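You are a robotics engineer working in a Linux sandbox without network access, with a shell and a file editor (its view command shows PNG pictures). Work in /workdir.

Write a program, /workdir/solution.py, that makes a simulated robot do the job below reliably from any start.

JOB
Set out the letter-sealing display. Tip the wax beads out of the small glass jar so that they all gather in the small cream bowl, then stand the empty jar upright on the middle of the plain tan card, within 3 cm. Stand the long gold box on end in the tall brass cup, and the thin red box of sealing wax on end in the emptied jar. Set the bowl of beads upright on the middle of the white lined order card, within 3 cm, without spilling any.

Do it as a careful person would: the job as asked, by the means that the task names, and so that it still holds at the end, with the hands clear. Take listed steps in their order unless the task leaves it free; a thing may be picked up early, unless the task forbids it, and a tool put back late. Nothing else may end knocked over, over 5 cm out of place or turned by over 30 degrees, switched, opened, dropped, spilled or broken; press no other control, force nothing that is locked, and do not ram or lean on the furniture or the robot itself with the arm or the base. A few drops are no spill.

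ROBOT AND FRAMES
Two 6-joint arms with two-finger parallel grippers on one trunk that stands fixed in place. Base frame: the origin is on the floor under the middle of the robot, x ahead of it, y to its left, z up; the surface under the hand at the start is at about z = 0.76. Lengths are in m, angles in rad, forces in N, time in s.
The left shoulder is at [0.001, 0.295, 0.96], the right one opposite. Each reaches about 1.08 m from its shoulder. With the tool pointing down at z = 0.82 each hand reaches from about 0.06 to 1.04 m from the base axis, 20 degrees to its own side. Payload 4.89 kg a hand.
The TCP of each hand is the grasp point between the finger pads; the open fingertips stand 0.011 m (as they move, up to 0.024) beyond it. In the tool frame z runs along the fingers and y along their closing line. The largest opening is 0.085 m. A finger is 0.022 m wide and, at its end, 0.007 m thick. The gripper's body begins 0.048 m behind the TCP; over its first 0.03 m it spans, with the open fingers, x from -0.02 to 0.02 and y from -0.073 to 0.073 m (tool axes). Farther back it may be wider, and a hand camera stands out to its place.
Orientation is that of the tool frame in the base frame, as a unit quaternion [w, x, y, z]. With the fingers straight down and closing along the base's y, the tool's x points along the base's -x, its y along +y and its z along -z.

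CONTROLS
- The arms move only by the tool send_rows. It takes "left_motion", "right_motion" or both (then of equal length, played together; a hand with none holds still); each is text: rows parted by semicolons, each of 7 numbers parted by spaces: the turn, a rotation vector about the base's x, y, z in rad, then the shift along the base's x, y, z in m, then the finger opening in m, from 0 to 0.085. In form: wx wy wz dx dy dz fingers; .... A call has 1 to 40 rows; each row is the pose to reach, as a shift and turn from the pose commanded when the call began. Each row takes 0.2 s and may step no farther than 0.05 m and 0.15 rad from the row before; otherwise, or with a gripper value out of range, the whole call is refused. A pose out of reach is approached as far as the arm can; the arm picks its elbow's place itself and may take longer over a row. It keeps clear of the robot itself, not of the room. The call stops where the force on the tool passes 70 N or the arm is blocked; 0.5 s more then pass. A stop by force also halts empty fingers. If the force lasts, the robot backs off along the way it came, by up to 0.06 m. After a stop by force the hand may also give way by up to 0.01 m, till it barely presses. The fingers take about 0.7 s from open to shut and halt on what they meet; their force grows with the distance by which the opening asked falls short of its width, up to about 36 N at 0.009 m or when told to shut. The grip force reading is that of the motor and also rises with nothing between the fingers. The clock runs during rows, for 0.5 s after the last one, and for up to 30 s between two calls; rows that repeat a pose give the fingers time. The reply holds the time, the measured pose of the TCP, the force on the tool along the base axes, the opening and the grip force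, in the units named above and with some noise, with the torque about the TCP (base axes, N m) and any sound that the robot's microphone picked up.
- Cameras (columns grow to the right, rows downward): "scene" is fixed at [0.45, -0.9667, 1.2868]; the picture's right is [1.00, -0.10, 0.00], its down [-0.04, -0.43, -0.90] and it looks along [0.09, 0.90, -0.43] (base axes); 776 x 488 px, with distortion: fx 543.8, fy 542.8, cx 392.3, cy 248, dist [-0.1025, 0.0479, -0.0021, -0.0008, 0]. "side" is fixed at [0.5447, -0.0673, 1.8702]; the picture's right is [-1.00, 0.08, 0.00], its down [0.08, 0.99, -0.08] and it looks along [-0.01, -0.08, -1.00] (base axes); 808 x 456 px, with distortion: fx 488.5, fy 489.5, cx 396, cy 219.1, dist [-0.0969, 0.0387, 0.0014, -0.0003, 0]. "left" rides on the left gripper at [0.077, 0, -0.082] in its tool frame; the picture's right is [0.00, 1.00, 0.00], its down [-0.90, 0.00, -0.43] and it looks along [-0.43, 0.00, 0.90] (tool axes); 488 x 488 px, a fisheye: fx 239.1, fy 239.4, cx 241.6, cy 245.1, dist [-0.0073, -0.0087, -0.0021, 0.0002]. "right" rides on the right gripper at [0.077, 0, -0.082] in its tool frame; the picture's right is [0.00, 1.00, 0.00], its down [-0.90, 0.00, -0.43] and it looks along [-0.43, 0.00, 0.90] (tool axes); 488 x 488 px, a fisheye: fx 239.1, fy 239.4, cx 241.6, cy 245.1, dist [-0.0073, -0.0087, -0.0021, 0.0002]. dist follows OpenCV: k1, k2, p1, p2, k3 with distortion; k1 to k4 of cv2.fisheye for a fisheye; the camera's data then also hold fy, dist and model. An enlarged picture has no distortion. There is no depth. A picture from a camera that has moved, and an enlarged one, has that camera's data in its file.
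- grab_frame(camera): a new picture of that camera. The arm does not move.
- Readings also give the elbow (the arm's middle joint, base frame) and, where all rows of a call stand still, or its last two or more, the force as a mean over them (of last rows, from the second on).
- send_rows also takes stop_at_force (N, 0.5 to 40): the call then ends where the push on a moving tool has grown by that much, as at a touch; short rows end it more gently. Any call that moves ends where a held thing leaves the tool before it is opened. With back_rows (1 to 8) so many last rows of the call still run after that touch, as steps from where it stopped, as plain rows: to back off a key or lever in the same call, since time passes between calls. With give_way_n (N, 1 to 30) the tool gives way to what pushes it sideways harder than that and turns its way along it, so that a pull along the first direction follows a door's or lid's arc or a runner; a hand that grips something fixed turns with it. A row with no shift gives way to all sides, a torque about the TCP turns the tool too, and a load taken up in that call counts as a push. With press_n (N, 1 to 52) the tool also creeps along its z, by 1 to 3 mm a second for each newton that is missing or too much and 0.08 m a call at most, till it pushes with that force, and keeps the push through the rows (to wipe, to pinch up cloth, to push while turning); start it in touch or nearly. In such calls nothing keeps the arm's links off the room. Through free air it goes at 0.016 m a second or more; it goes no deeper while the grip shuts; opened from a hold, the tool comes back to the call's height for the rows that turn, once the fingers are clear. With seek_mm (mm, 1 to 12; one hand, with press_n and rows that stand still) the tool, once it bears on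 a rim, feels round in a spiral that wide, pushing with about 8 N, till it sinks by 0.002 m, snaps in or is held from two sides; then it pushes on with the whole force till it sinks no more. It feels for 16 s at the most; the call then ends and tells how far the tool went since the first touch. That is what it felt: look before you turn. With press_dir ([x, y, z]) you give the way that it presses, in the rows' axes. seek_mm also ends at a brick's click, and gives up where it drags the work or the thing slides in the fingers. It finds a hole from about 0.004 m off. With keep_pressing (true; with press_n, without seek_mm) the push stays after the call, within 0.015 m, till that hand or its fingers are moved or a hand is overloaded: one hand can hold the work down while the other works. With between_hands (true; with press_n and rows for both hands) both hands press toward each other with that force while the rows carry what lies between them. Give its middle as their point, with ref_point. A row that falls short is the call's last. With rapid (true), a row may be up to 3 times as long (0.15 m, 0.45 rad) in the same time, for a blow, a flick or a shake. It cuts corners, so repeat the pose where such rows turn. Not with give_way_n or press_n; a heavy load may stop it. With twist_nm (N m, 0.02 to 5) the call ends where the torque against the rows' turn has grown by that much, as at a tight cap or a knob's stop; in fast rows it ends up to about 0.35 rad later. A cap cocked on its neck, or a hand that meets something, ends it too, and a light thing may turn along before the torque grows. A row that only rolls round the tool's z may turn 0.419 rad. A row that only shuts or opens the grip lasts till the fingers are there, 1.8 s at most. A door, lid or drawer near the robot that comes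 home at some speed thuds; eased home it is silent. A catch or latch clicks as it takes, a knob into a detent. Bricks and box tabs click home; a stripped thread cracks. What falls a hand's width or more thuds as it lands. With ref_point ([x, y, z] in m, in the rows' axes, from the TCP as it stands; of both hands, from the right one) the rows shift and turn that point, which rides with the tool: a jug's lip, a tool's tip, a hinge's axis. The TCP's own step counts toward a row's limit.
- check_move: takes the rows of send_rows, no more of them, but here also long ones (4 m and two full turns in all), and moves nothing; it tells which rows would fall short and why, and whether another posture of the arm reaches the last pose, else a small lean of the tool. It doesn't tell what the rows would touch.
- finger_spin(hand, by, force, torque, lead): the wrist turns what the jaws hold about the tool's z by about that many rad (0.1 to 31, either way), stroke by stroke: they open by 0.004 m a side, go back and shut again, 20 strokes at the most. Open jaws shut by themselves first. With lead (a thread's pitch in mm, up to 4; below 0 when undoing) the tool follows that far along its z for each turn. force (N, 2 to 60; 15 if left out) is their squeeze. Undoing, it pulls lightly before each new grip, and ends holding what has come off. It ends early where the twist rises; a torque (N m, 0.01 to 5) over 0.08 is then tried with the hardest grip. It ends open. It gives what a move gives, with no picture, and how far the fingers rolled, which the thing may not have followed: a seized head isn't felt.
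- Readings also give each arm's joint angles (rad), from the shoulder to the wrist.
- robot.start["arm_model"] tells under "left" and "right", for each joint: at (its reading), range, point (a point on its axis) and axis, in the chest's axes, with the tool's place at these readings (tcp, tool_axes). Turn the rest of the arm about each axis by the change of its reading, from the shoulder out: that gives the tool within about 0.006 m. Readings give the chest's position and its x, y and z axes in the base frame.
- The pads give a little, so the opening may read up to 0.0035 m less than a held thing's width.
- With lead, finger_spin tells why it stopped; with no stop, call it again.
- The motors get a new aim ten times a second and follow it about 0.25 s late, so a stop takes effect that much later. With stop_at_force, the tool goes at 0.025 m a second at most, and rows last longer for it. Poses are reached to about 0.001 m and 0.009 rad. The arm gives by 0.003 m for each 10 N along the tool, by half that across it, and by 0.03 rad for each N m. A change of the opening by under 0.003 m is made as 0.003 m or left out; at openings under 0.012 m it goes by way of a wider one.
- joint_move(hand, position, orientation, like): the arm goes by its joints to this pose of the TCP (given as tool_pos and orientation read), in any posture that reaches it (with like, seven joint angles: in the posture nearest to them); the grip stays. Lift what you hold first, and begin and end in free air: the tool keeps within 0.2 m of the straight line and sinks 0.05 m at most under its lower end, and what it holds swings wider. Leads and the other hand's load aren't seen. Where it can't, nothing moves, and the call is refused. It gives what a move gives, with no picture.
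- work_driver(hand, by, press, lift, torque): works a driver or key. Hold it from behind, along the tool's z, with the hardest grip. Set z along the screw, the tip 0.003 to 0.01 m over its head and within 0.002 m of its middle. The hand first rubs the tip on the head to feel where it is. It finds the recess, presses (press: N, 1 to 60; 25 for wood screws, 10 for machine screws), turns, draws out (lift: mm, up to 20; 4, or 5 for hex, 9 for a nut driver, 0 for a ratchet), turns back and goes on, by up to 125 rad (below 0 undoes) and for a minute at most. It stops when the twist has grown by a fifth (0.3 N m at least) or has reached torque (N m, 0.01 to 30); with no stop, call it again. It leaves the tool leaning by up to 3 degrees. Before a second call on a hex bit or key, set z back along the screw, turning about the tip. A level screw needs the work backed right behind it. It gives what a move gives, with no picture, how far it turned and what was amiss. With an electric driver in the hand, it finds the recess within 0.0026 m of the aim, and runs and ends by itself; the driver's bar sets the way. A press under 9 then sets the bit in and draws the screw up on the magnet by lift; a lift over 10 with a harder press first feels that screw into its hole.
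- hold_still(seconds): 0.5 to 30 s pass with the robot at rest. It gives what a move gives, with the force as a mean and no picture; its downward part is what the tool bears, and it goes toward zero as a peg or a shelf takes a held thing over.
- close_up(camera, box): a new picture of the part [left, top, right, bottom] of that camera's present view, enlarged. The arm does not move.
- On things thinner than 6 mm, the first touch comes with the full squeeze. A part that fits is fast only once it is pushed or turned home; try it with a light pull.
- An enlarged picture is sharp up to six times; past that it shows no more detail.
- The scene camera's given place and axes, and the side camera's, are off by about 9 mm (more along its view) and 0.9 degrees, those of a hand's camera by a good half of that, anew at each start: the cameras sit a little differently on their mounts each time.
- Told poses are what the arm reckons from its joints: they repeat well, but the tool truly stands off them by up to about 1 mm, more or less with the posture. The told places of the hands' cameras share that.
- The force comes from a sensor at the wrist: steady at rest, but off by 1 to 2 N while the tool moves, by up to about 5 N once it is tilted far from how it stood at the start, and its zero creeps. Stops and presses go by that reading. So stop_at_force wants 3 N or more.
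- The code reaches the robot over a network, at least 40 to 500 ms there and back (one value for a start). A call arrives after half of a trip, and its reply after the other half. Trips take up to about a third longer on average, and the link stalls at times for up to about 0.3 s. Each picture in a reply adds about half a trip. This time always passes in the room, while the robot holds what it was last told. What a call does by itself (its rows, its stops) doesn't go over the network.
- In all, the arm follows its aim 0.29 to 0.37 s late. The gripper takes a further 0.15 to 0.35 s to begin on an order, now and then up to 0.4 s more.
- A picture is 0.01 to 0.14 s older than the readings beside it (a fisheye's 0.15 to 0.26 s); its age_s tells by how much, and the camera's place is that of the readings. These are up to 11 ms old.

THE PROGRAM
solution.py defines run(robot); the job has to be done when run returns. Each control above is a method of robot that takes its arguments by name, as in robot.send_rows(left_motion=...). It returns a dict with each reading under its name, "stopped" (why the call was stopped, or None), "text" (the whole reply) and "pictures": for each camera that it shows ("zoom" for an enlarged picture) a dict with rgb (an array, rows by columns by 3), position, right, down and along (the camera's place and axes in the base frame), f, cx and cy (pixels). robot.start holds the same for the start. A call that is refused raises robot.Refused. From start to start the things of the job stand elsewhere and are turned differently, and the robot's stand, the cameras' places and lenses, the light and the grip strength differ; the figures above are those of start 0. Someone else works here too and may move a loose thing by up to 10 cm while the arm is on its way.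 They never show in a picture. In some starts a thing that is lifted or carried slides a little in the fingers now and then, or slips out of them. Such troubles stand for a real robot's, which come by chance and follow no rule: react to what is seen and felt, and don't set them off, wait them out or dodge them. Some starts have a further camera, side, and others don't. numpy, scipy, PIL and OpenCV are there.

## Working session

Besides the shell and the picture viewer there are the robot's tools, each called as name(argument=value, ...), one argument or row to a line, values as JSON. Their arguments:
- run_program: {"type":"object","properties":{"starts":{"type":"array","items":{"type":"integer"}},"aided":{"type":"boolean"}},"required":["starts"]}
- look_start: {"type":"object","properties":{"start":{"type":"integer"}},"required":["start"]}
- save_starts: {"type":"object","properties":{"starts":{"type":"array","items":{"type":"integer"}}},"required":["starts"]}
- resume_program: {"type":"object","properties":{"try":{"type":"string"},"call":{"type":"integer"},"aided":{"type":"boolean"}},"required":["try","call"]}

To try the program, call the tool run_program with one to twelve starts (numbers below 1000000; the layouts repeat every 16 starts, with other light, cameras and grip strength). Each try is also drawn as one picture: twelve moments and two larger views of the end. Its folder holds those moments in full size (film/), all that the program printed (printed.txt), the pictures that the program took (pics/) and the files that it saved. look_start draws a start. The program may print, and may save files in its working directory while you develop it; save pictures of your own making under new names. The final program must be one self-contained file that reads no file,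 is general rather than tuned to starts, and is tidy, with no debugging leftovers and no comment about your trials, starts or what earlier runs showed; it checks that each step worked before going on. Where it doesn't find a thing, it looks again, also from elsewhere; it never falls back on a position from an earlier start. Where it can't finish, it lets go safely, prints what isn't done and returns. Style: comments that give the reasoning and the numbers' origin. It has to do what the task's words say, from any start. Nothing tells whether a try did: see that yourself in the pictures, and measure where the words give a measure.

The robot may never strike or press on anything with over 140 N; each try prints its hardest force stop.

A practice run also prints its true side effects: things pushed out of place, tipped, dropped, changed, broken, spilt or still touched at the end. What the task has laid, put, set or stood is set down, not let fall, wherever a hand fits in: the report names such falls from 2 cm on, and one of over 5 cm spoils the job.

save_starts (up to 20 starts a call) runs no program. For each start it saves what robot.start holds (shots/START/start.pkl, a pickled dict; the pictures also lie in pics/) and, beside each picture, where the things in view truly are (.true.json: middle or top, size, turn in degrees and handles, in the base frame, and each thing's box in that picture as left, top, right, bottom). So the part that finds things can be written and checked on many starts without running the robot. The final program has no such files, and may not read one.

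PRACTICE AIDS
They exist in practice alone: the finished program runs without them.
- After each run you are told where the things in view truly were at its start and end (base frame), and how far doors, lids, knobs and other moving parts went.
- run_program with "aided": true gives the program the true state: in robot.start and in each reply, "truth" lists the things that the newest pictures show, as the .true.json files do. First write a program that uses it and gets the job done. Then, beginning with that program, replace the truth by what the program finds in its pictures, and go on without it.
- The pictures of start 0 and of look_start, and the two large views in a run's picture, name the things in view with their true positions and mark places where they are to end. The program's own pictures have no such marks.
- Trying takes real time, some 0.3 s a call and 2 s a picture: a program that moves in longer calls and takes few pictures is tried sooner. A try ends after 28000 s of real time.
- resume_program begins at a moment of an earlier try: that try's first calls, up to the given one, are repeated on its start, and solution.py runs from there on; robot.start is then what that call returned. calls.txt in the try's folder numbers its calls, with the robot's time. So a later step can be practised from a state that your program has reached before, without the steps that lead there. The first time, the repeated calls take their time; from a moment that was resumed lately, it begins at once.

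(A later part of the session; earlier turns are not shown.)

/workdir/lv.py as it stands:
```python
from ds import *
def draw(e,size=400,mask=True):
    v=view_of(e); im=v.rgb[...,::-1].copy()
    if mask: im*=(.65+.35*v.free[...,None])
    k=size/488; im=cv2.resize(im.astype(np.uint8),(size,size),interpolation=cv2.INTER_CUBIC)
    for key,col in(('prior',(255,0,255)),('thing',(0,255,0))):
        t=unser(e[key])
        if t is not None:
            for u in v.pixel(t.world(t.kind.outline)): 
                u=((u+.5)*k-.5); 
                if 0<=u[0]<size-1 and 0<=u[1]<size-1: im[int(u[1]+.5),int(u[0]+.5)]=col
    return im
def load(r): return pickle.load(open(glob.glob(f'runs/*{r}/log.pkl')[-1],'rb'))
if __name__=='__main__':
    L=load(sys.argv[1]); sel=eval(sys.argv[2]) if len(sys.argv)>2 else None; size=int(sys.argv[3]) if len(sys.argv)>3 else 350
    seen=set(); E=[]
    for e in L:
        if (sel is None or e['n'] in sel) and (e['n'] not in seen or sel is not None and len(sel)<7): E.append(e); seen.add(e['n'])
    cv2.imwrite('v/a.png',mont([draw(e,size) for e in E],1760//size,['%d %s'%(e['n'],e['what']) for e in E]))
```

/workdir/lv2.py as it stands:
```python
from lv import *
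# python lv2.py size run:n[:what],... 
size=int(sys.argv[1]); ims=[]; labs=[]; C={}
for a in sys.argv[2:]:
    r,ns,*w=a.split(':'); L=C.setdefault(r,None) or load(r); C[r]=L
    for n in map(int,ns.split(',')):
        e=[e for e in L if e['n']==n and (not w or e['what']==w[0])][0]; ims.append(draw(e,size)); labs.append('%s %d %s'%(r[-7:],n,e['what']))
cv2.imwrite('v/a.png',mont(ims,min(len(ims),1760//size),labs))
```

```bash
cd /workdir && for s in 180 186 187; do echo == $s; grep -n "INJECT" runs/031_start$s/log.txt | tail -1; L=$(grep -n "INJECT" runs/031_start$s/log.txt | tail -1 | cut -d: -f1); tail -n +$L runs/031_start$s/log.txt | cut -c1-150 | head -70; done
```

```text
== 180
200:#367 t763 INJECT slip red box [0.519  0.0805 0.9865]
#367 t763 INJECT slip red box [0.519  0.0805 0.9865]
#367 t763 TROUBLE the left arm stopped: the held thing left the tool (made up 962)
#369 t765 mishap red box [0.5089 0.0839 0.9448] err[99.9 33.9 177.8] tilt 90
#369 t765 width 0.0220 0.1 [0.519  0.0805 0.9865]
#371 t769 released 0.0194 0.0190
#376 t780 spot jar [0.4983 0.0806 0.8025] err[-0.7 -0.4 -0.5] tilt 0 s1.00
#376 t780 end red box NONE s0.00
#380 t786 spot jar [0.4982 0.0801 0.8025] err[-0.8 -0.9 -0.5] tilt 0 s1.00
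#380 t786 end red box NONE s0.00
#384 t793 spot jar [0.5949 0.1138 0.8025] err[95.9 32.8 -0.5] tilt 0 s0.27
#388 t798 seek jar [0.4989 0.0801 0.8025] err[-0.1 -0.9 -0.5] tilt 0 s0.98
#388 t798 grasp bowl cost 0.28 right head -24 lean 13 open 0.022 [ 0.3636 -0.1168  0.808 ]
#393 t811 spot bowl [ 0.3152 -0.096   0.7845] err[0.2 -1.0 0.5] tilt 0 s1.00
#396 t815 spot bowl [ 0.3153 -0.0961  0.7845] err[0.3 -1.1 0.5] tilt 0 s1.00
#398 t821 width 0.0046 22.6
#400 t822 held cream bowl [ 0.315  -0.0955  0.7853] err[1.0 -0.5 1.3] tilt 0/0 d1.8 turn 0.3
#403 t826 held cream bowl [ 0.3142 -0.0952  0.8063] err[0.2 -1.2 1.3] tilt 1/1 d1.5 turn 0.6
#403 t826 spot order card [ 0.5346 -0.1927  0.7605] err[-165.4 -37.7 0.5] tilt 0 s0.00
#403 t826 aim order card 0.1932 288.0000
#406 t832 held cream bowl [ 0.3692 -0.2018  0.8055] err[1.2 -2.8 1.5] tilt 1/0 d2.4 turn 0.6
#406 t832 spot order card [ 0.5366 -0.3107  0.7605] err[-163.4 -155.7 0.5] tilt 0 s0.00
#409 t837 held cream bowl [ 0.4283 -0.29    0.8061] err[1.3 -3.0 2.1] tilt 1/1 d0.4 turn 0.7
#409 t837 spot order card [ 0.5366 -0.3107  0.7605] err[-163.4 -155.7 0.5] tilt 0 s0.00
#412 t841 held cream bowl [ 0.4821 -0.338   0.8025] err[1.1 -3.0 2.5] tilt 2/2 d3.9 turn 0.7
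#412 t841 spot order card [ 0.5686 -0.2987  0.7605] err[-131.4 -143.7 0.5] tilt 0 s0.00
#415 t846 held cream bowl [ 0.5449 -0.3616  0.802 ] err[1.9 -2.6 2.0] tilt 2/4 d1.4 turn 1.6
#415 t846 spot order card [ 0.4826 -0.1647  0.7605] err[-217.4 -9.7 0.5] tilt 0 s0.00
#418 t850 held cream bowl [ 0.6091 -0.3047  0.8027] err[1.1 -2.7 2.7] tilt 2/4 d0.5 turn 0.7
#418 t850 spot order card [ 0.5406 -0.3087  0.7605] err[-159.4 -153.7 0.5] tilt 0 s0.00
#421 t855 held cream bowl [ 0.6671 -0.2114  0.8029] err[1.1 -2.4 2.9] tilt 2/4 d0.1 turn 0.1
#421 t855 spot order card [ 0.6986 -0.3127  0.7605] err[-1.4 -157.7 0.5] tilt 0 s0.00
#424 t860 held cream bowl [ 0.6978 -0.156   0.8028] err[0.8 -3.0 2.8] tilt 2/4 d0.1 turn 0.1
#424 t860 spot order card [ 0.6998 -0.1553  0.7605] err[-0.2 -0.3 0.5] tilt 0 s1.00
#424 t860 hang 0.0000 0
#427 t866 STOP send_rows stopped in row 6 (right hand): the force on the tool changed by as much as 
#427 t866 down 0.0027 [-0.9  0.6 -2.1] [-0.14 -0.14 -0.03]
#429 t868 low cream bowl [ 0.6988 -0.155   0.7886] err[0.8 -3.0 1.6] tilt 2
#430 t870 released 0.0220 0.0220
#435 t880 spot bowl [ 0.6981 -0.152   0.7845] err[-0.9 0.0 -0.5] tilt 0 s1.00
#435 t880 beads bowl 0.9346
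#435 t880 spot order card [ 0.6998 -0.1554  0.7605] err[-0.2 -0.4 0.5] tilt 0 s1.00
#439 t889 spot cup [ 0.9738 -0.0277  0.764 ] err[-0.2 -0.7 0.0] tilt None s1.00
#439 t889 end gold box NONE s1.00
#443 t896 spot jar [0.4992 0.0806 0.8025] err[0.2 -0.4 -0.5] tilt 0 s1.00
#443 t896 end red box NONE s0.00
#447 t902 spot jar [0.4991 0.0805 0.8025] err[0.1 -0.5 -0.5] tilt 0 s1.00
#447 t902 end red box NONE s0.00
#451 t908 spot jar [ 0.5481 -0.0122  0.8025] err[49.1 -93.2 -0.5] tilt 0 s0.35
#455 t914 spot jar [0.4989 0.0803 0.8025] err[-0.1 -0.7 -0.5] tilt 0 s1.00
#455 t914 beads jar 0.0000
#455 t914 spot tan card [0.4999 0.0794 0.7605] err[-0.1 -0.6 0.5] tilt 0 s1.00
#459 t919 seek jar [0.4989 0.0803 0.8025] err[-0.1 -0.7 -0.5] tilt 0 s1.00
#463 t926 spot cup [ 0.974  -0.0278  0.764 ] err[-0.0 -0.8 0.0] tilt None s1.00
#463 t926 end gold box NONE s1.00
#467 t933 spot jar [0.499  0.0807 0.8025] err[-0.0 -0.3 -0.5] tilt 0 s1.00
#467 t933 end red box NONE s0.00
#471 t938 spot jar [0.4991 0.0803 0.8025] err[0.1 -0.7 -0.5] tilt 0 s1.00
#471 t938 end red box NONE s0.00
#475 t945 spot jar [0.4788 0.0252 0.8025] err[-20.2 -55.8 -0.5] tilt 0 s0.37
#479 t951 spot jar [0.4988 0.0803 0.8025] err[-0.2 -0.7 -0.5] tilt 0 s1.00
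#479 t951 beads jar 0.0000
#479 t951 spot tan card [0.4998 0.0794 0.7605] err[-0.2 -0.6 0.5] tilt 0 s1.00
#483 t956 seek jar [0.4988 0.0804 0.8025] err[-0.2 -0.6 -0.5] tilt 0 s1.00
#487 t963 spot cup [ 0.974  -0.0275  0.764 ] err[-0.0 -0.5 0.0] tilt None s1.00
#487 t963 end gold box NONE s1.00
#491 t970 spot jar [0.4991 0.0807 0.8025] err[0.1 -0.3 -0.5] tilt 0 s1.00
#491 t970 end red box NONE s0.00
#495 t975 spot jar [0.4992 0.0806 0.8025] err[0.2 -0.4 -0.5] tilt 0 s1.00
#495 t975 end red box NONE s0.00
#499 t982 spot jar [ 0.5656 -0.019   0.8025] err[66.6 -100.0 -0.5] tilt 0 s0.42
== 186
140:#264 t539 INJECT slip red box [0.6358 0.0339 1.0001]
#264 t539 INJECT slip red box [0.6358 0.0339 1.0001]
#264 t539 TROUBLE the right arm stopped: the held thing left the tool (made up 620)
#266 t541 mishap red box [0.6661 0.0276 0.9649] err[64.1 22.6 180.9] tilt 179
#266 t541 width 0.0220 0.1 [0.6358 0.0339 1.0001]
#268 t545 released 0.0187 0.0190
#273 t556 seek red box [0.6661 0.0276 0.783 ] err[64.1 22.6 -1.0] tilt 179 s0.00
#277 t561 seek red box [0.6661 0.0276 0.783 ] err[64.1 22.6 -1.0] tilt 179 s0.00
#281 t567 seek red box [0.6661 0.0276 0.783 ] err[64.1 22.6 -1.0] tilt 179 s0.00
#285 t573 seek red box [0.6661 0.0276 0.783 ] err[64.1 22.6 -1.0] tilt 179 s0.00
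#289 t580 seek red box [0.6661 0.0276 0.783 ] err[64.1 22.6 -1.0] tilt 179 s0.00
#293 t585 seek red box [0.576 0.018 0.767] err[-26.0 13.0 -17.0] tilt 179 s0.32
#293 t585 found red box [ 0.455  -0.1447  0.7771] err[-147.0 -149.7 -6.9] tilt 179 s0.29
#293 t585 level 0.2312
#297 t597 seek red box [0.2282 0.1254 0.767 ] err[-373.8 120.4 -17.0] tilt 179 s0.43
#301 t608 seek red box [ 0.5484 -0.2677  0.783 ] err[-53.6 -272.7 -1.0] tilt 179 s0.28
#305 t619 seek red box [ 0.5484 -0.2677  0.783 ] err[-53.6 -272.7 -1.0] tilt 179 s0.28
#309 t630 seek red box [ 0.54   -0.2726  0.783 ] err[-62.0 -277.6 -1.0] tilt 179 s0.34
#313 t640 seek red box [ 0.54   -0.2726  0.783 ] err[-62.0 -277.6 -1.0] tilt 179 s0.34
#318 t655 seek red box [ 0.54   -0.2726  0.783 ] err[-62.0 -277.6 -1.0] tilt 179 s0.34
#323 t671 seek red box [ 0.9514 -0.0451  0.767 ] err[349.4 -50.1 -17.0] tilt 179 s0.76
#327 t682 seek red box [ 0.9513 -0.0453  0.767 ] err[349.3 -50.3 -17.0] tilt 179 s0.76
#327 t682 grasp red box INF
#327 t682 TROUBLE there is no room to take the red box
#332 t691 seek red box [ 0.9513 -0.0453  0.767 ] err[349.3 -50.3 -17.0] tilt 179 s0.00
#336 t697 seek red box [ 0.9513 -0.0453  0.767 ] err[349.3 -50.3 -17.0] tilt 179 s0.00
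#340 t704 seek red box [ 0.9513 -0.0453  0.767 ] err[349.3 -50.3 -17.0] tilt 179 s0.00
#344 t710 seek red box [ 0.9513 -0.0453  0.767 ] err[349.3 -50.3 -17.0] tilt 179 s0.00
#348 t716 seek red box [ 0.9513 -0.0453  0.767 ] err[349.3 -50.3 -17.0] tilt 179 s0.00
#352 t722 seek red box [ 0.9508 -0.0516  0.767 ] err[348.8 -56.6 -17.0] tilt 179 s0.73
#352 t722 found red box [1.0484 0.006  0.8268] err[446.4 1.0 42.8] tilt 179 s0.43
#352 t722 level 0.6336
#356 t734 seek red box [ 0.9508 -0.0516  0.767 ] err[348.8 -56.6 -17.0] tilt 179 s0.73
#360 t745 seek red box [ 0.9508 -0.0516  0.767 ] err[348.8 -56.6 -17.0] tilt 179 s0.73
#364 t755 seek red box [ 0.9508 -0.0516  0.767 ] err[348.8 -56.6 -17.0] tilt 179 s0.73
#368 t767 seek red box [ 0.9508 -0.0516  0.767 ] err[348.8 -56.6 -17.0] tilt 179 s0.73
#372 t777 seek red box [ 0.9508 -0.0516  0.767 ] err[348.8 -56.6 -17.0] tilt 179 s0.73
#376 t787 seek red box [ 0.9508 -0.0516  0.767 ] err[348.8 -56.6 -17.0] tilt 179 s0.73
#380 t798 seek red box [ 0.9508 -0.0516  0.767 ] err[348.8 -56.6 -17.0] tilt 179 s0.73
#384 t808 seek red box [ 0.9508 -0.0516  0.767 ] err[348.8 -56.6 -17.0] tilt 179 s0.73
#384 t808 grasp red box INF
#384 t808 TROUBLE there is no room to take the red box
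#389 t819 seek red box [ 0.9508 -0.0516  0.767 ] err[348.8 -56.6 -17.0] tilt 179 s0.00
#393 t825 seek red box [ 0.9508 -0.0516  0.767 ] err[348.8 -56.6 -17.0] tilt 179 s0.00
#397 t831 seek red box [ 0.9508 -0.0516  0.767 ] err[348.8 -56.6 -17.0] tilt 179 s0.00
#401 t837 seek red box [ 0.9508 -0.0516  0.767 ] err[348.8 -56.6 -17.0] tilt 179 s0.00
#405 t843 seek red box [ 0.9508 -0.0516  0.767 ] err[348.8 -56.6 -17.0] tilt 179 s0.00
#409 t850 seek red box [ 0.9517 -0.0497  0.767 ] err[349.7 -54.7 -17.0] tilt 179 s0.70
#409 t850 found red box [1.0439 0.0035 0.8073] err[441.9 -1.5 23.3] tilt 179 s0.35
#409 t850 level 0.4981
#413 t863 seek red box [ 0.9517 -0.0496  0.767 ] err[349.7 -54.6 -17.0] tilt 179 s0.70
#417 t873 seek red box [ 0.9517 -0.0496  0.767 ] err[349.7 -54.6 -17.0] tilt 179 s0.70
#421 t883 seek red box [ 0.9517 -0.0496  0.767 ] err[349.7 -54.6 -17.0] tilt 179 s0.70
#425 t894 seek red box [ 0.9517 -0.0496  0.767 ] err[349.7 -54.6 -17.0] tilt 179 s0.70
#429 t905 seek red box [ 0.9517 -0.0496  0.767 ] err[349.7 -54.6 -17.0] tilt 179 s0.70
#433 t915 seek red box [ 0.9517 -0.0496  0.767 ] err[349.7 -54.6 -17.0] tilt 179 s0.70
#437 t927 seek red box [ 0.9517 -0.0496  0.767 ] err[349.7 -54.6 -17.0] tilt 179 s0.70
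#441 t937 seek red box [ 0.9517 -0.0496  0.767 ] err[349.7 -54.6 -17.0] tilt 179 s0.70
#446 t955 seek red box [ 0.9517 -0.0496  0.767 ] err[349.7 -54.6 -17.0] tilt 179 s0.70
#446 t955 TROUBLE the red box isn't to be seen
#448 t966 end
== 187
76:#164 t336 INJECT slip red box [0.7229 0.1027 0.9401]
#164 t336 INJECT slip red box [0.7229 0.1027 0.9401]
#164 t336 TROUBLE the right arm stopped: the held thing left the tool (made up 350)
#166 t337 mishap red box [0.7532 0.1006 0.9167] err[-25.8 -9.4 104.7] tilt 40
#166 t337 width 0.0220 0.1 [0.7229 0.1027 0.9401]
#168 t341 released 0.0188 0.0190
#173 t351 seek red box [0.7532 0.1006 0.783 ] err[-25.8 -9.4 -29.0] tilt 40 s0.00
#177 t356 seek red box [0.7532 0.1006 0.783 ] err[-25.8 -9.4 -29.0] tilt 40 s0.00
#181 t361 seek red box [0.7532 0.1006 0.783 ] err[-25.8 -9.4 -29.0] tilt 40 s0.00
#185 t366 seek red box [0.7532 0.1006 0.783 ] err[-25.8 -9.4 -29.0] tilt 40 s0.00
#189 t372 seek red box [0.7532 0.1006 0.783 ] err[-25.8 -9.4 -29.0] tilt 40 s0.00
#193 t378 seek red box [ 0.9014 -0.0032  0.767 ] err[122.4 -113.2 -45.0] tilt 40 s0.45
#193 t378 found red box [0.7788 0.1082 0.8117] err[-0.2 -1.8 -0.3] tilt 40 s0.87
#193 t378 level 0.3231
#193 t378 grasp red box INF
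#193 t378 TROUBLE there is no room to take the red box
#198 t387 seek red box [0.7788 0.1082 0.8117] err[-0.2 -1.8 -0.3] tilt 40 s0.00
#202 t392 seek red box [0.7788 0.1082 0.8117] err[-0.2 -1.8 -0.3] tilt 40 s0.00
#206 t398 seek red box [0.7788 0.1082 0.8117] err[-0.2 -1.8 -0.3] tilt 40 s0.00
#210 t403 seek red box [0.7788 0.1082 0.8117] err[-0.2 -1.8 -0.3] tilt 40 s0.00
#215 t417 seek red box [0.7788 0.1082 0.8117] err[-0.2 -1.8 -0.3] tilt 40 s0.00
#219 t423 seek red box [ 0.9002 -0.001   0.767 ] err[121.2 -111.0 -45.0] tilt 40 s0.35
#219 t423 found red box [0.7781 0.1079 0.8131] err[-0.9 -2.1 1.1] tilt 40 s0.83
#219 t423 level 0.2242
#219 t423 grasp red box INF
#219 t423 TROUBLE there is no room to take the red box
#224 t433 seek red box [0.7781 0.1079 0.8131] err[-0.9 -2.1 1.1] tilt 40 s0.00
#228 t438 seek red box [0.7781 0.1079 0.8131] err[-0.9 -2.1 1.1] tilt 40 s0.00
#232 t443 seek red box [0.7781 0.1079 0.8131] err[-0.9 -2.1 1.1] tilt 40 s0.00
#236 t449 seek red box [0.7781 0.1079 0.8131] err[-0.9 -2.1 1.1] tilt 40 s0.00
#240 t454 seek red box [0.7781 0.1079 0.8131] err[-0.9 -2.1 1.1] tilt 40 s0.00
#244 t460 seek red box [ 0.9003 -0.0004  0.767 ] err[121.3 -110.4 -45.0] tilt 40 s0.15
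#244 t460 found red box [0.7783 0.1094 0.8137] err[-0.7 -0.6 1.7] tilt 40 s0.68
#244 t460 level 0.1410
#244 t460 grasp red box INF
#244 t460 TROUBLE there is no room to take the red box
#249 t470 seek red box [0.7783 0.1094 0.8137] err[-0.7 -0.6 1.7] tilt 40 s0.00
#253 t475 seek red box [0.7783 0.1094 0.8137] err[-0.7 -0.6 1.7] tilt 40 s0.00
#257 t480 seek red box [0.7783 0.1094 0.8137] err[-0.7 -0.6 1.7] tilt 40 s0.00
#261 t486 seek red box [0.7783 0.1094 0.8137] err[-0.7 -0.6 1.7] tilt 40 s0.00
#265 t492 seek red box [0.7783 0.1094 0.8137] err[-0.7 -0.6 1.7] tilt 40 s0.00
#269 t497 seek red box [ 0.9005 -0.003   0.767 ] err[121.5 -113.0 -45.0] tilt 40 s0.15
#269 t497 found red box [0.7781 0.1094 0.8138] err[-0.9 -0.6 1.8] tilt 40 s0.67
#269 t497 level 0.1397
#269 t497 grasp red box INF
#269 t497 TROUBLE there is no room to take the red box
#271 t509 end
```

```bash
cd /workdir && python lv2.py 440 031_start180:376,380,384,451 && cp v/a.png v/b.png && python lv2.py 440 031_start186:273,277,281,285,289,293,323,327; ls runs/031_start186 runs/031_start186/film | head -40
```

```text
runs/031_start186:
calls.txt
film
film.png
log.pkl
log.txt
pics
printed.txt
solution.py

runs/031_start186/film:
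00_0s.png
01_39s.png
02_69s.png
03_110s.png
04_166s.png
05_244s.png
06_307s.png
07_428s.png
08_527s.png
09_732s.png
10_860s.png
11_966s.png
```

View /workdir/v/b.png

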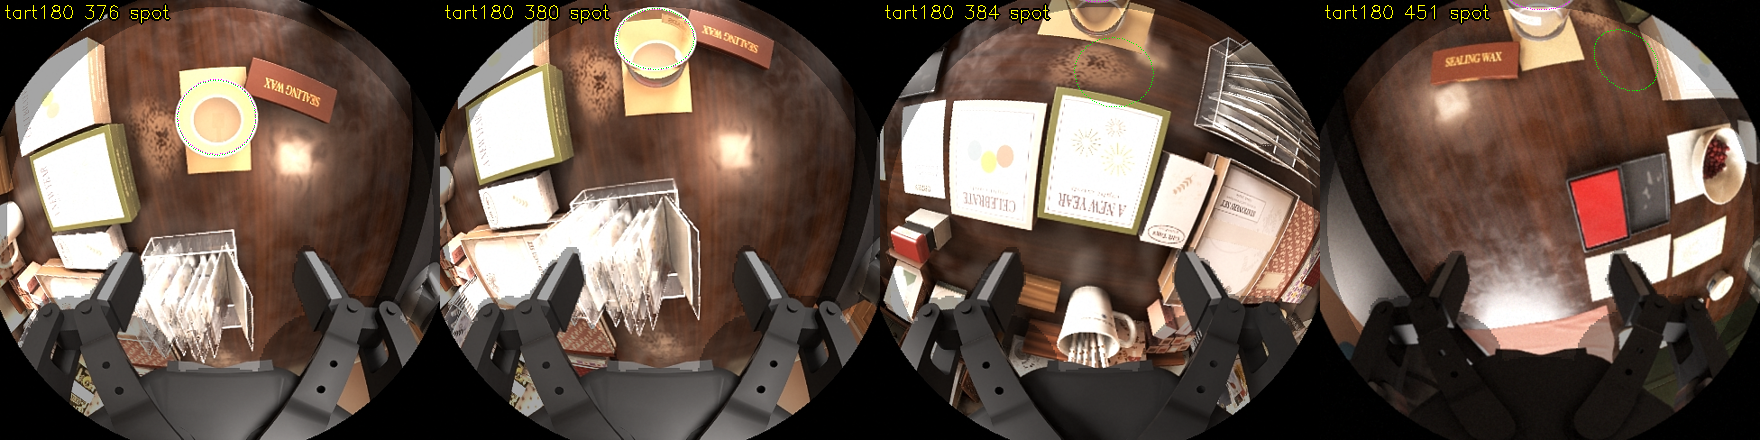

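View /workdir/v/a.png

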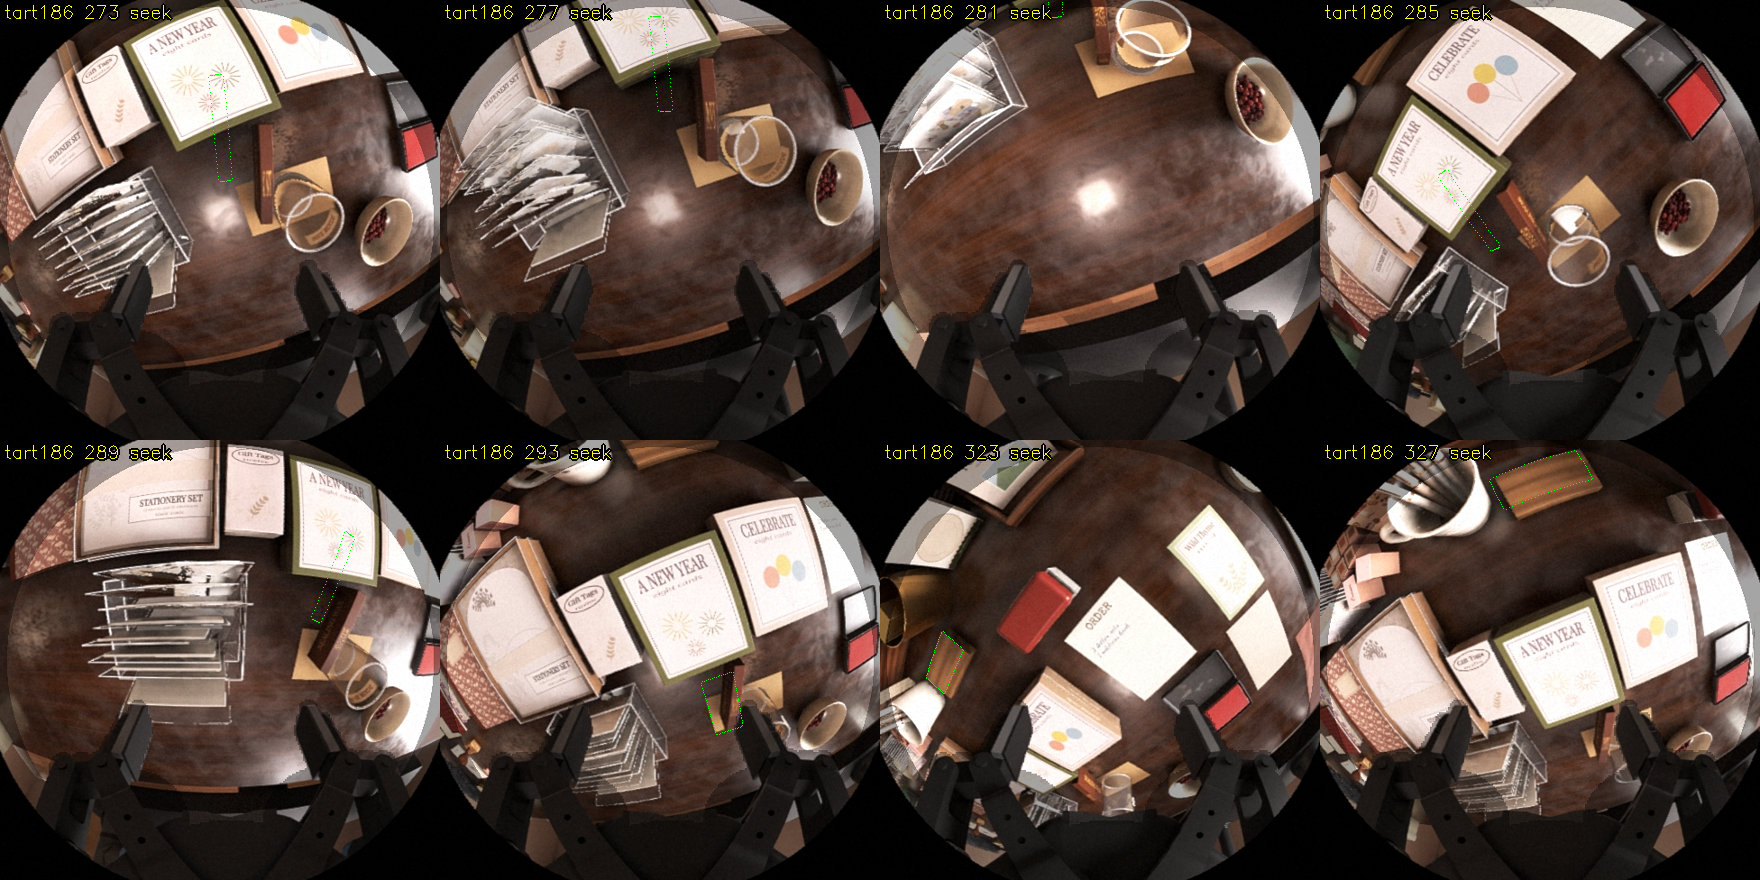

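```bash
cd /workdir && for s in 188 189; do echo == $s; L=$(grep -n "INJECT\|left the tool" runs/031_start$s/log.txt | tail -1 | cut -d: -f1); tail -n +$L runs/031_start$s/log.txt | grep -v "s0.00" | cut -c1-150 | head -36; done; python lv2.py 440 031_start187:173,177,181,193:seek 031_start186:273,277,285,289
```

```text
== 188
#209 t409 TROUBLE the left arm stopped: the held thing left the tool (made up 659)
#211 t410 mishap gold box [0.8938 0.0059 0.9775] err[10.8 -58.1 182.5] tilt 0
#211 t410 width 0.0459 0.1 [0.8776 0.035  1.0158]
#213 t414 released 0.0429 0.0430
#238 t450 seek gold box [0.8797 0.0525 0.7755] err[-3.3 -11.5 -19.5] tilt 0 s0.32
#238 t450 found gold box [0.8835 0.0643 0.7966] err[0.5 0.3 1.6] tilt 0 s0.98
#238 t450 level 0.1487
#238 t450 grasp gold box cost 1.57 left head 89 lean 12 open 0.052 [0.8828 0.0492 0.8137]
#242 t466 spot gold box [0.8845 0.0645 0.7966] err[1.5 0.5 1.6] tilt 0 s1.00
#242 t466 spot cup [ 0.9771 -0.0292  0.764 ] err[3.1 -2.2 -46.0] tilt 0 s1.00
#242 t466 spot red box [0.7453 0.1186 0.783 ] err[-77.7 -87.4 0.0] tilt 0 s0.07
#245 t470 spot gold box [0.878  0.0486 0.779 ] err[-5.0 -15.4 -16.0] tilt 0 s0.36
#245 t470 TROUBLE the gold box isn't where it was
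#270 t505 seek gold box [0.8846 0.0625 0.779 ] err[1.6 -1.5 -16.0] tilt 0 s0.35
#270 t505 found gold box [0.8837 0.0641 0.7967] err[0.7 0.1 1.7] tilt 0 s0.91
#270 t505 level 0.1872
#270 t505 grasp gold box cost 2.24 left head 89 lean 12 open 0.046 [0.8839 0.064  0.8138]
#274 t517 spot gold box [0.8807 0.0466 0.7755] err[-2.3 -17.4 -19.5] tilt 0 s0.38
#274 t517 TROUBLE the gold box isn't where it was
#299 t550 seek gold box [0.8797 0.0725 0.7755] err[-3.3 8.5 -19.5] tilt 0 s0.32
#299 t550 found gold box [0.8835 0.0642 0.7967] err[0.5 0.2 1.7] tilt 0 s0.94
#299 t550 level 0.3006
#299 t550 grasp gold box cost 2.63 left head 89 lean 12 open 0.052 [0.8838 0.0641 0.8139]
#303 t562 spot gold box [0.8835 0.0638 0.7967] err[0.5 -0.2 1.7] tilt 0 s1.00
#303 t562 spot cup [ 0.9765 -0.0296  0.764 ] err[2.5 -2.6 -46.0] tilt 0 s1.00
#303 t562 spot red box [0.8234 0.2065 0.783 ] err[0.4 0.5 0.0] tilt 0 s1.00
#306 t566 spot gold box [0.8794 0.0388 0.7755] err[-3.6 -25.2 -19.5] tilt 0 s0.38
#306 t566 TROUBLE the gold box isn't where it was
#331 t601 seek gold box [0.8799 0.0724 0.7755] err[-3.1 8.4 -19.5] tilt 0 s0.33
#331 t601 found gold box [0.8837 0.064  0.7967] err[0.7 0.0 1.7] tilt 0 s0.96
#331 t601 level 0.2961
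#331 t601 grasp gold box cost 2.80 left head 89 lean 12 open 0.042 [0.8834 0.0489 0.8137]
#335 t613 spot gold box [0.884  0.0644 0.7967] err[1.0 0.4 1.7] tilt 0 s1.00
#335 t613 spot cup [ 0.977  -0.0295  0.764 ] err[3.0 -2.5 -46.0] tilt 0 s1.00
#335 t613 spot red box [0.7412 0.1183 0.783 ] err[-81.8 -87.7 0.0] tilt 0 s0.08
#338 t617 spot gold box [0.8895 0.0471 0.779 ] err[6.5 -16.9 -16.0] tilt 0 s0.40
== 189
#271 t497 TROUBLE the right arm stopped: the held thing left the tool (made up 140)
#273 t498 mishap red box [0.6609 0.142  0.919 ] err[71.9 -68.0 106.0] tilt 65
#273 t498 width 0.0220 0.3 [0.6442 0.1384 0.9551]
#275 t501 released 0.0192 0.0190
#300 t534 seek red box [0.6032 0.3216 0.783 ] err[14.2 111.6 -30.0] tilt 65 s0.16
#300 t534 found red box [ 0.5793 -0.0894  0.8352] err[-9.7 -299.4 22.2] tilt 65 s0.24
#300 t534 level 0.0989
#304 t545 seek red box [ 0.4942 -0.1864  0.767 ] err[-94.8 -396.4 -46.0] tilt 65 s0.27
#308 t555 seek red box [ 0.4601 -0.1677  0.783 ] err[-128.9 -377.7 -30.0] tilt 65 s0.31
#312 t564 seek red box [ 0.4601 -0.1677  0.783 ] err[-128.9 -377.7 -30.0] tilt 65 s0.31
#316 t575 seek red box [0.9009 0.0467 0.767 ] err[311.9 -163.3 -46.0] tilt 65 s0.47
#320 t583 seek red box [0.9009 0.0467 0.767 ] err[311.9 -163.3 -46.0] tilt 65 s0.47
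#325 t598 seek red box [0.9009 0.0467 0.767 ] err[311.9 -163.3 -46.0] tilt 65 s0.47
#330 t614 seek red box [0.9008 0.0466 0.767 ] err[311.8 -163.4 -46.0] tilt 65 s0.49
#334 t622 seek red box [0.9007 0.0469 0.767 ] err[311.7 -163.1 -46.0] tilt 65 s0.44
#339 t640 seek red box [0.9007 0.0469 0.767 ] err[311.7 -163.1 -46.0] tilt 65 s0.44
#339 t640 TROUBLE the red box isn't to be seen
#341 t650 end
```

View /workdir/v/a.png

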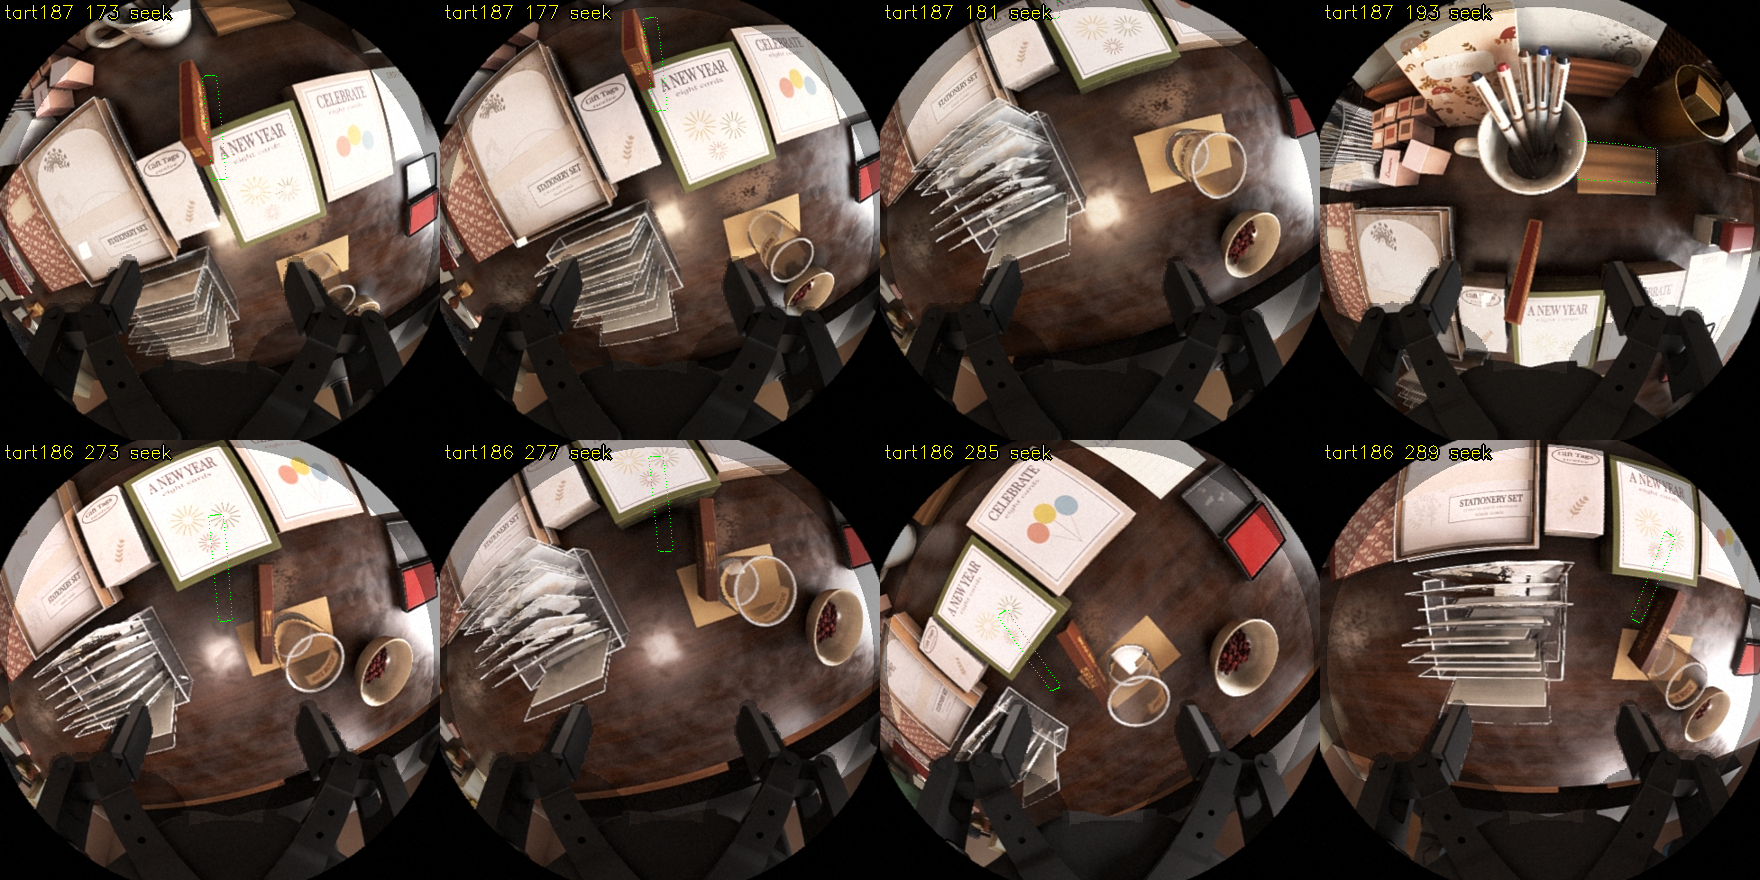

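```bash
cd /workdir && python lv2.py 440 031_start188:242,245,274,306 031_start189:280,284,288,300:seek 2>&1 | tail -3; grep -n seek runs/031_start189/log.txt | tail -16 | head -7 | cut -c1-60; cp v/a.png v/b.png
```

```text
113:#248 t454 seek red box [0.8102 0.204  0.783 ] err[0.2 -1
134:#280 t510 seek red box [0.6609 0.142  0.783 ] err[71.9 -
135:#284 t514 seek red box [0.6609 0.142  0.783 ] err[71.9 -
136:#288 t519 seek red box [0.6609 0.142  0.783 ] err[71.9 -
137:#292 t524 seek red box [0.6609 0.142  0.783 ] err[71.9 -
138:#296 t529 seek red box [0.6609 0.142  0.783 ] err[71.9 -
139:#300 t534 seek red box [0.6032 0.3216 0.783 ] err[14.2 1
```

View /workdir/v/b.png

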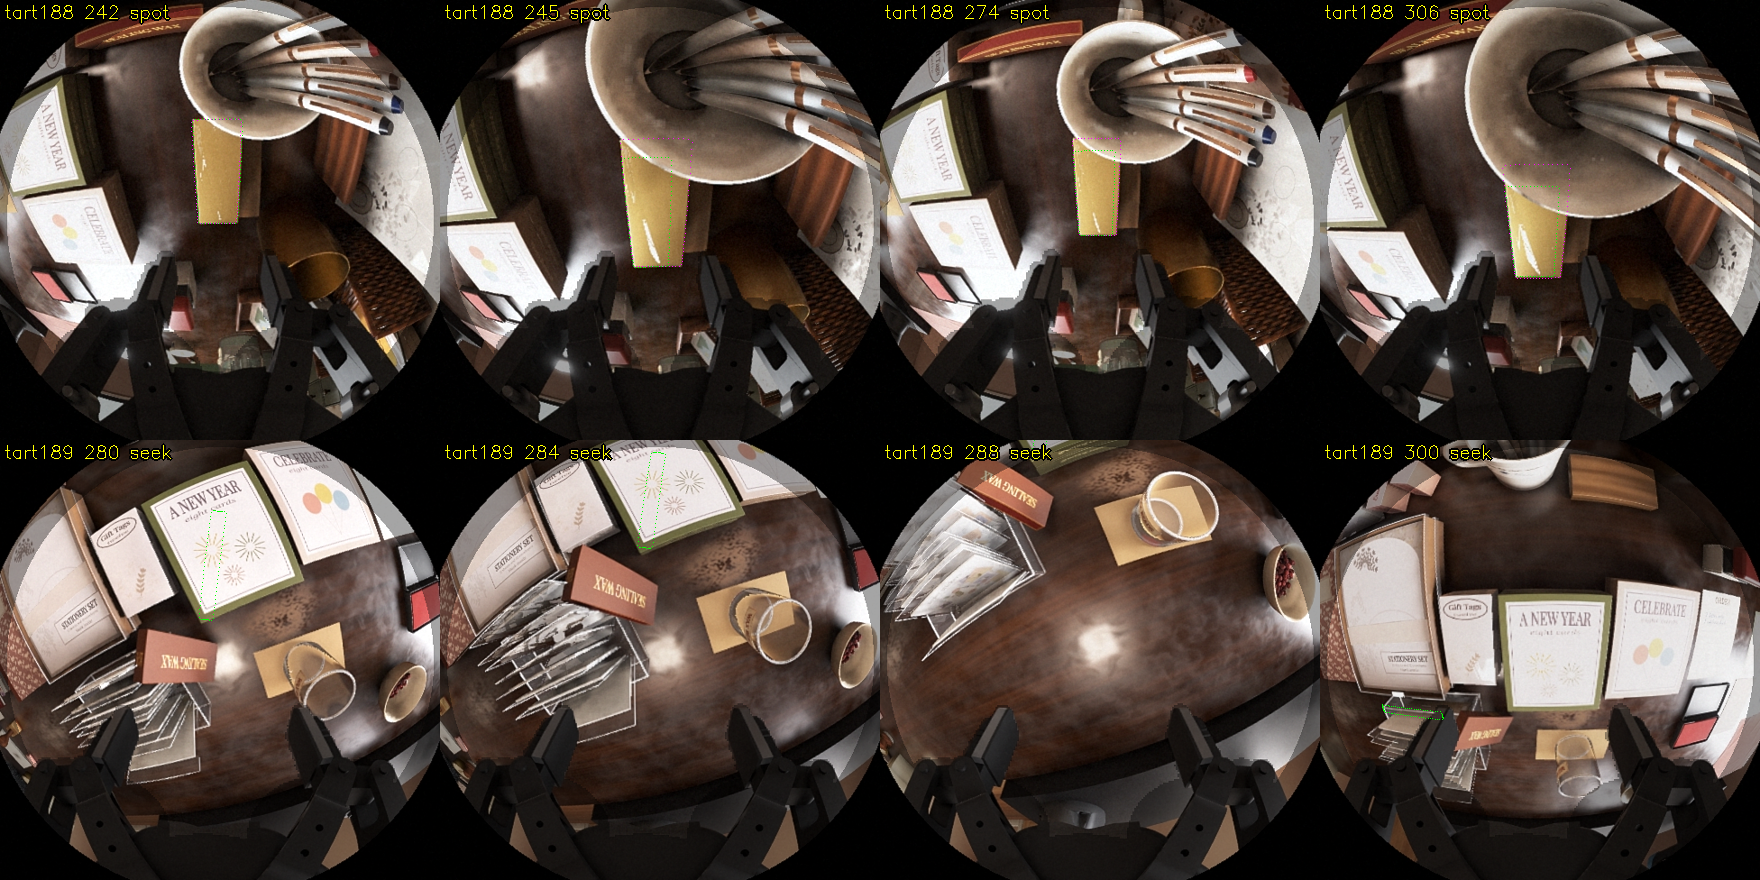

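```bash
cd /workdir && grep -H "TROUBLE" runs/0[12]*/log.txt runs/03*/log.txt | grep -v "made up" | grep -i "left the tool\|slipped\|has slid" | cut -c1-170; ls runs | cut -c1-3 | sort | uniq -c | awk '{printf "%s:%s ", $2,$1}'
```

```text
runs/011_start0/log.txt:#412 t727 TROUBLE the right arm stopped: stopped in row 5 (right hand): the held thing left the tool; the commanded pose is now the measured one
runs/013_start6/log.txt:#213 t368 TROUBLE the right arm stopped: stopped in row 8 (right hand): the held thing left the tool; the commanded pose is now the measured one
runs/014_start15/log.txt:#204 t384 TROUBLE the right arm stopped: stopped in row 7 (right hand): the held thing left the tool; the commanded pose is now the measured one
runs/024_start100/log.txt:#6 t323 TROUBLE the gold box has slid in the fingers
runs/026_start142/log.txt:#133 t287 TROUBLE the left arm stopped: stopped in row 14 (left hand): the held thing left the tool; the commanded pose is now the measured one
runs/029_start169/log.txt:#81 t166 TROUBLE the jar has slid in the fingers
runs/029_start178/log.txt:#77 t161 TROUBLE the right arm stopped: stopped in row 7 (right hand): the held thing left the tool; the commanded pose is now the measured one
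runs/031_start184/log.txt:#139 t263 TROUBLE the gold box has slid in the fingers
runs/031_start184/log.txt:#152 t282 TROUBLE the gold box slipped out of the fingers
runs/031_start189/log.txt:#174 t330 TROUBLE the right arm stopped: stopped in row 9 (right hand): the held thing left the tool; the commanded pose is now the measured one
runs/031_start189/log.txt:#218 t409 TROUBLE the right arm stopped: stopped in row 9 (right hand): the held thing left the tool; the commanded pose is now the measured one
002:1 003:1 004:3 005:11 006:1 007:1 008:1 009:1 010:3 011:8 012:1 013:4 014:6 015:1 016:1 017:8 018:1 019:1 020:10 021:1 022:1 023:1 024:1 025:12 026:12 027:1 028:12 029:12 030:12 031:12 
```

```bash
cd /workdir && cat t45.py lv.py ed.py; sed -n 268,298p dev/p5_job.py
```

```text
from t44 import *
def rep(t,T):
    b=t.balls(0.02,0)[:,2]
    return 'd%s t%.0f/%s z%s'%(np.round(1000*(middle(t)-T['centre'])),np.degrees(np.arccos(abs(t.axes[2,2] if t.kind in (GOLD_BOX[0],RED_BOX[0]) else t.axes[2,1]))),T['tilt'],np.round(1000*(np.array([b.min(),b.max()])-T['foot_top_z'])))
if __name__=='__main__':
  for r,E in cases():
    name=E[0]['name']; T=E[2]['truth'][TRUE[name]]
    views=[view_of(e) for e in E]
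    if sys.argv[1]=='neg':
        for nm in ENDS:
            vs=[view_of(e) for e in E]
            if nm==name:
                for v in vs: v.hide(np.array([[*T['centre'],0.065]]))
            s,c=fallen(KINDS[nm],vs,vs[0].eye); print(r,nm,'neg %.2f'%s,middle(c),E[2]['truth'].get(TRUE[nm],{}).get('centre'))
        continue
    for n in eval(sys.argv[1]):
        t0=time.time(); s,c=fallen(KINDS[name],views[:n],views[0].eye); t1=time.time()
        print(r,name,n,'%.1fs s%.2f'%(t1-t0,s),rep(c,T),[int(track(c,v) is not None) for v in views],'| others',[round(float(a),2) for a,b in fallen.all if b.apart(c)>.01][:2])
from ds import *
def draw(e,size=400,mask=True):
    v=view_of(e); im=v.rgb[...,::-1].copy()
    if mask: im*=(.65+.35*v.free[...,None])
    k=size/488; im=cv2.resize(im.astype(np.uint8),(size,size),interpolation=cv2.INTER_CUBIC)
    for key,col in(('prior',(255,0,255)),('thing',(0,255,0))):
        t=unser(e[key])
        if t is not None:
            for u in v.pixel(t.world(t.kind.outline)): 
                u=((u+.5)*k-.5); 
                if 0<=u[0]<size-1 and 0<=u[1]<size-1: im[int(u[1]+.5),int(u[0]+.5)]=col
    return im
def load(r): return pickle.load(open(glob.glob(f'runs/*{r}/log.pkl')[-1],'rb'))
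if __name__=='__main__':
    L=load(sys.argv[1]); sel=eval(sys.argv[2]) if len(sys.argv)>2 else None; size=int(sys.argv[3]) if len(sys.argv)>3 else 350
    seen=set(); E=[]
    for e in L:
        if (sel is None or e['n'] in sel) and (e['n'] not in seen or sel is not None and len(sel)<7): E.append(e); seen.add(e['n'])
    cv2.imwrite('v/a.png',mont([draw(e,size) for e in E],1760//size,['%d %s'%(e['n'],e['what']) for e in E]))
def sub(f,a,b):
    f='dev/'+f+'.py'; s=open(f).read(); assert s.count(a)==1,(f,a,s.count(a)); open(f,'w').write(s.replace(a,b))
        return best

    def any_grasp(self, name):
        """The best way to take a box that will barely leave the table, for which nearly any grip will do."""
        choice = box_grips(self.things[name].kind, (0.003, 0.008, 0.02, 0.035, 0.05), (-12, 0, 15, 30))
        return self.best_grasp(name, choice, lambda arm, grip: (0.0, None))

    def to_stand(self, name, target):
        def later(arm, grip):
            cost, heading = self.best_stand(self.space(arm, name, target), grip, grip.load, self.things[target])
            return cost, standing(grip.load, self.things[target], heading)
        return later

    def to_pour(self, arm, grip):
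        cost, heading = self.best_pour(self.space(arm, "jar", "bowl"), grip.load)
        cost += self.to_stand("jar", "tan card")(arm, grip)[0]
        return cost, pouring(grip.load, self.things["bowl"], heading, [0])[0]

    def best_shift(self, arm, neighbour):
        """The best short, straight way for a held box to where it and its neighbour have room for a finger."""
        box, space, spaces = self.things[self.held], self.space(arm), [self.space(each) for each in self.arms]
        body, usual = box.balls(0.01, 0)[:, :3], box_grips(box.kind, [0.008], (22, 32, 43), [0.007], [0.023])
        options = [(np.inf, np.zeros(3))]
        for heading, far in product(HEADINGS, (0.007, 0.012, 0.018, 0.025, 0.035, 0.05)):
            shift = far * level(heading)
            apart = neighbour.gap(body + shift).min()
            if apart > 0.021 and min(space.room(body + s * shift).min() for s in (0.5, 1)) > -0.002:
                now = space.risk([(arm.p + shift, arm.R)], hand_balls(arm.grip.release))
                later = min(each.risk(grip.poses(spun.moved(shift)), hand_balls(grip.opening))
                            for each, grip, spun in product(spaces, usual, spins(box)))
                tight = np.exp(-space.room(body + shift).min() / 0.004) + 2 * np.exp((0.021 - apart) / 0.005)
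```

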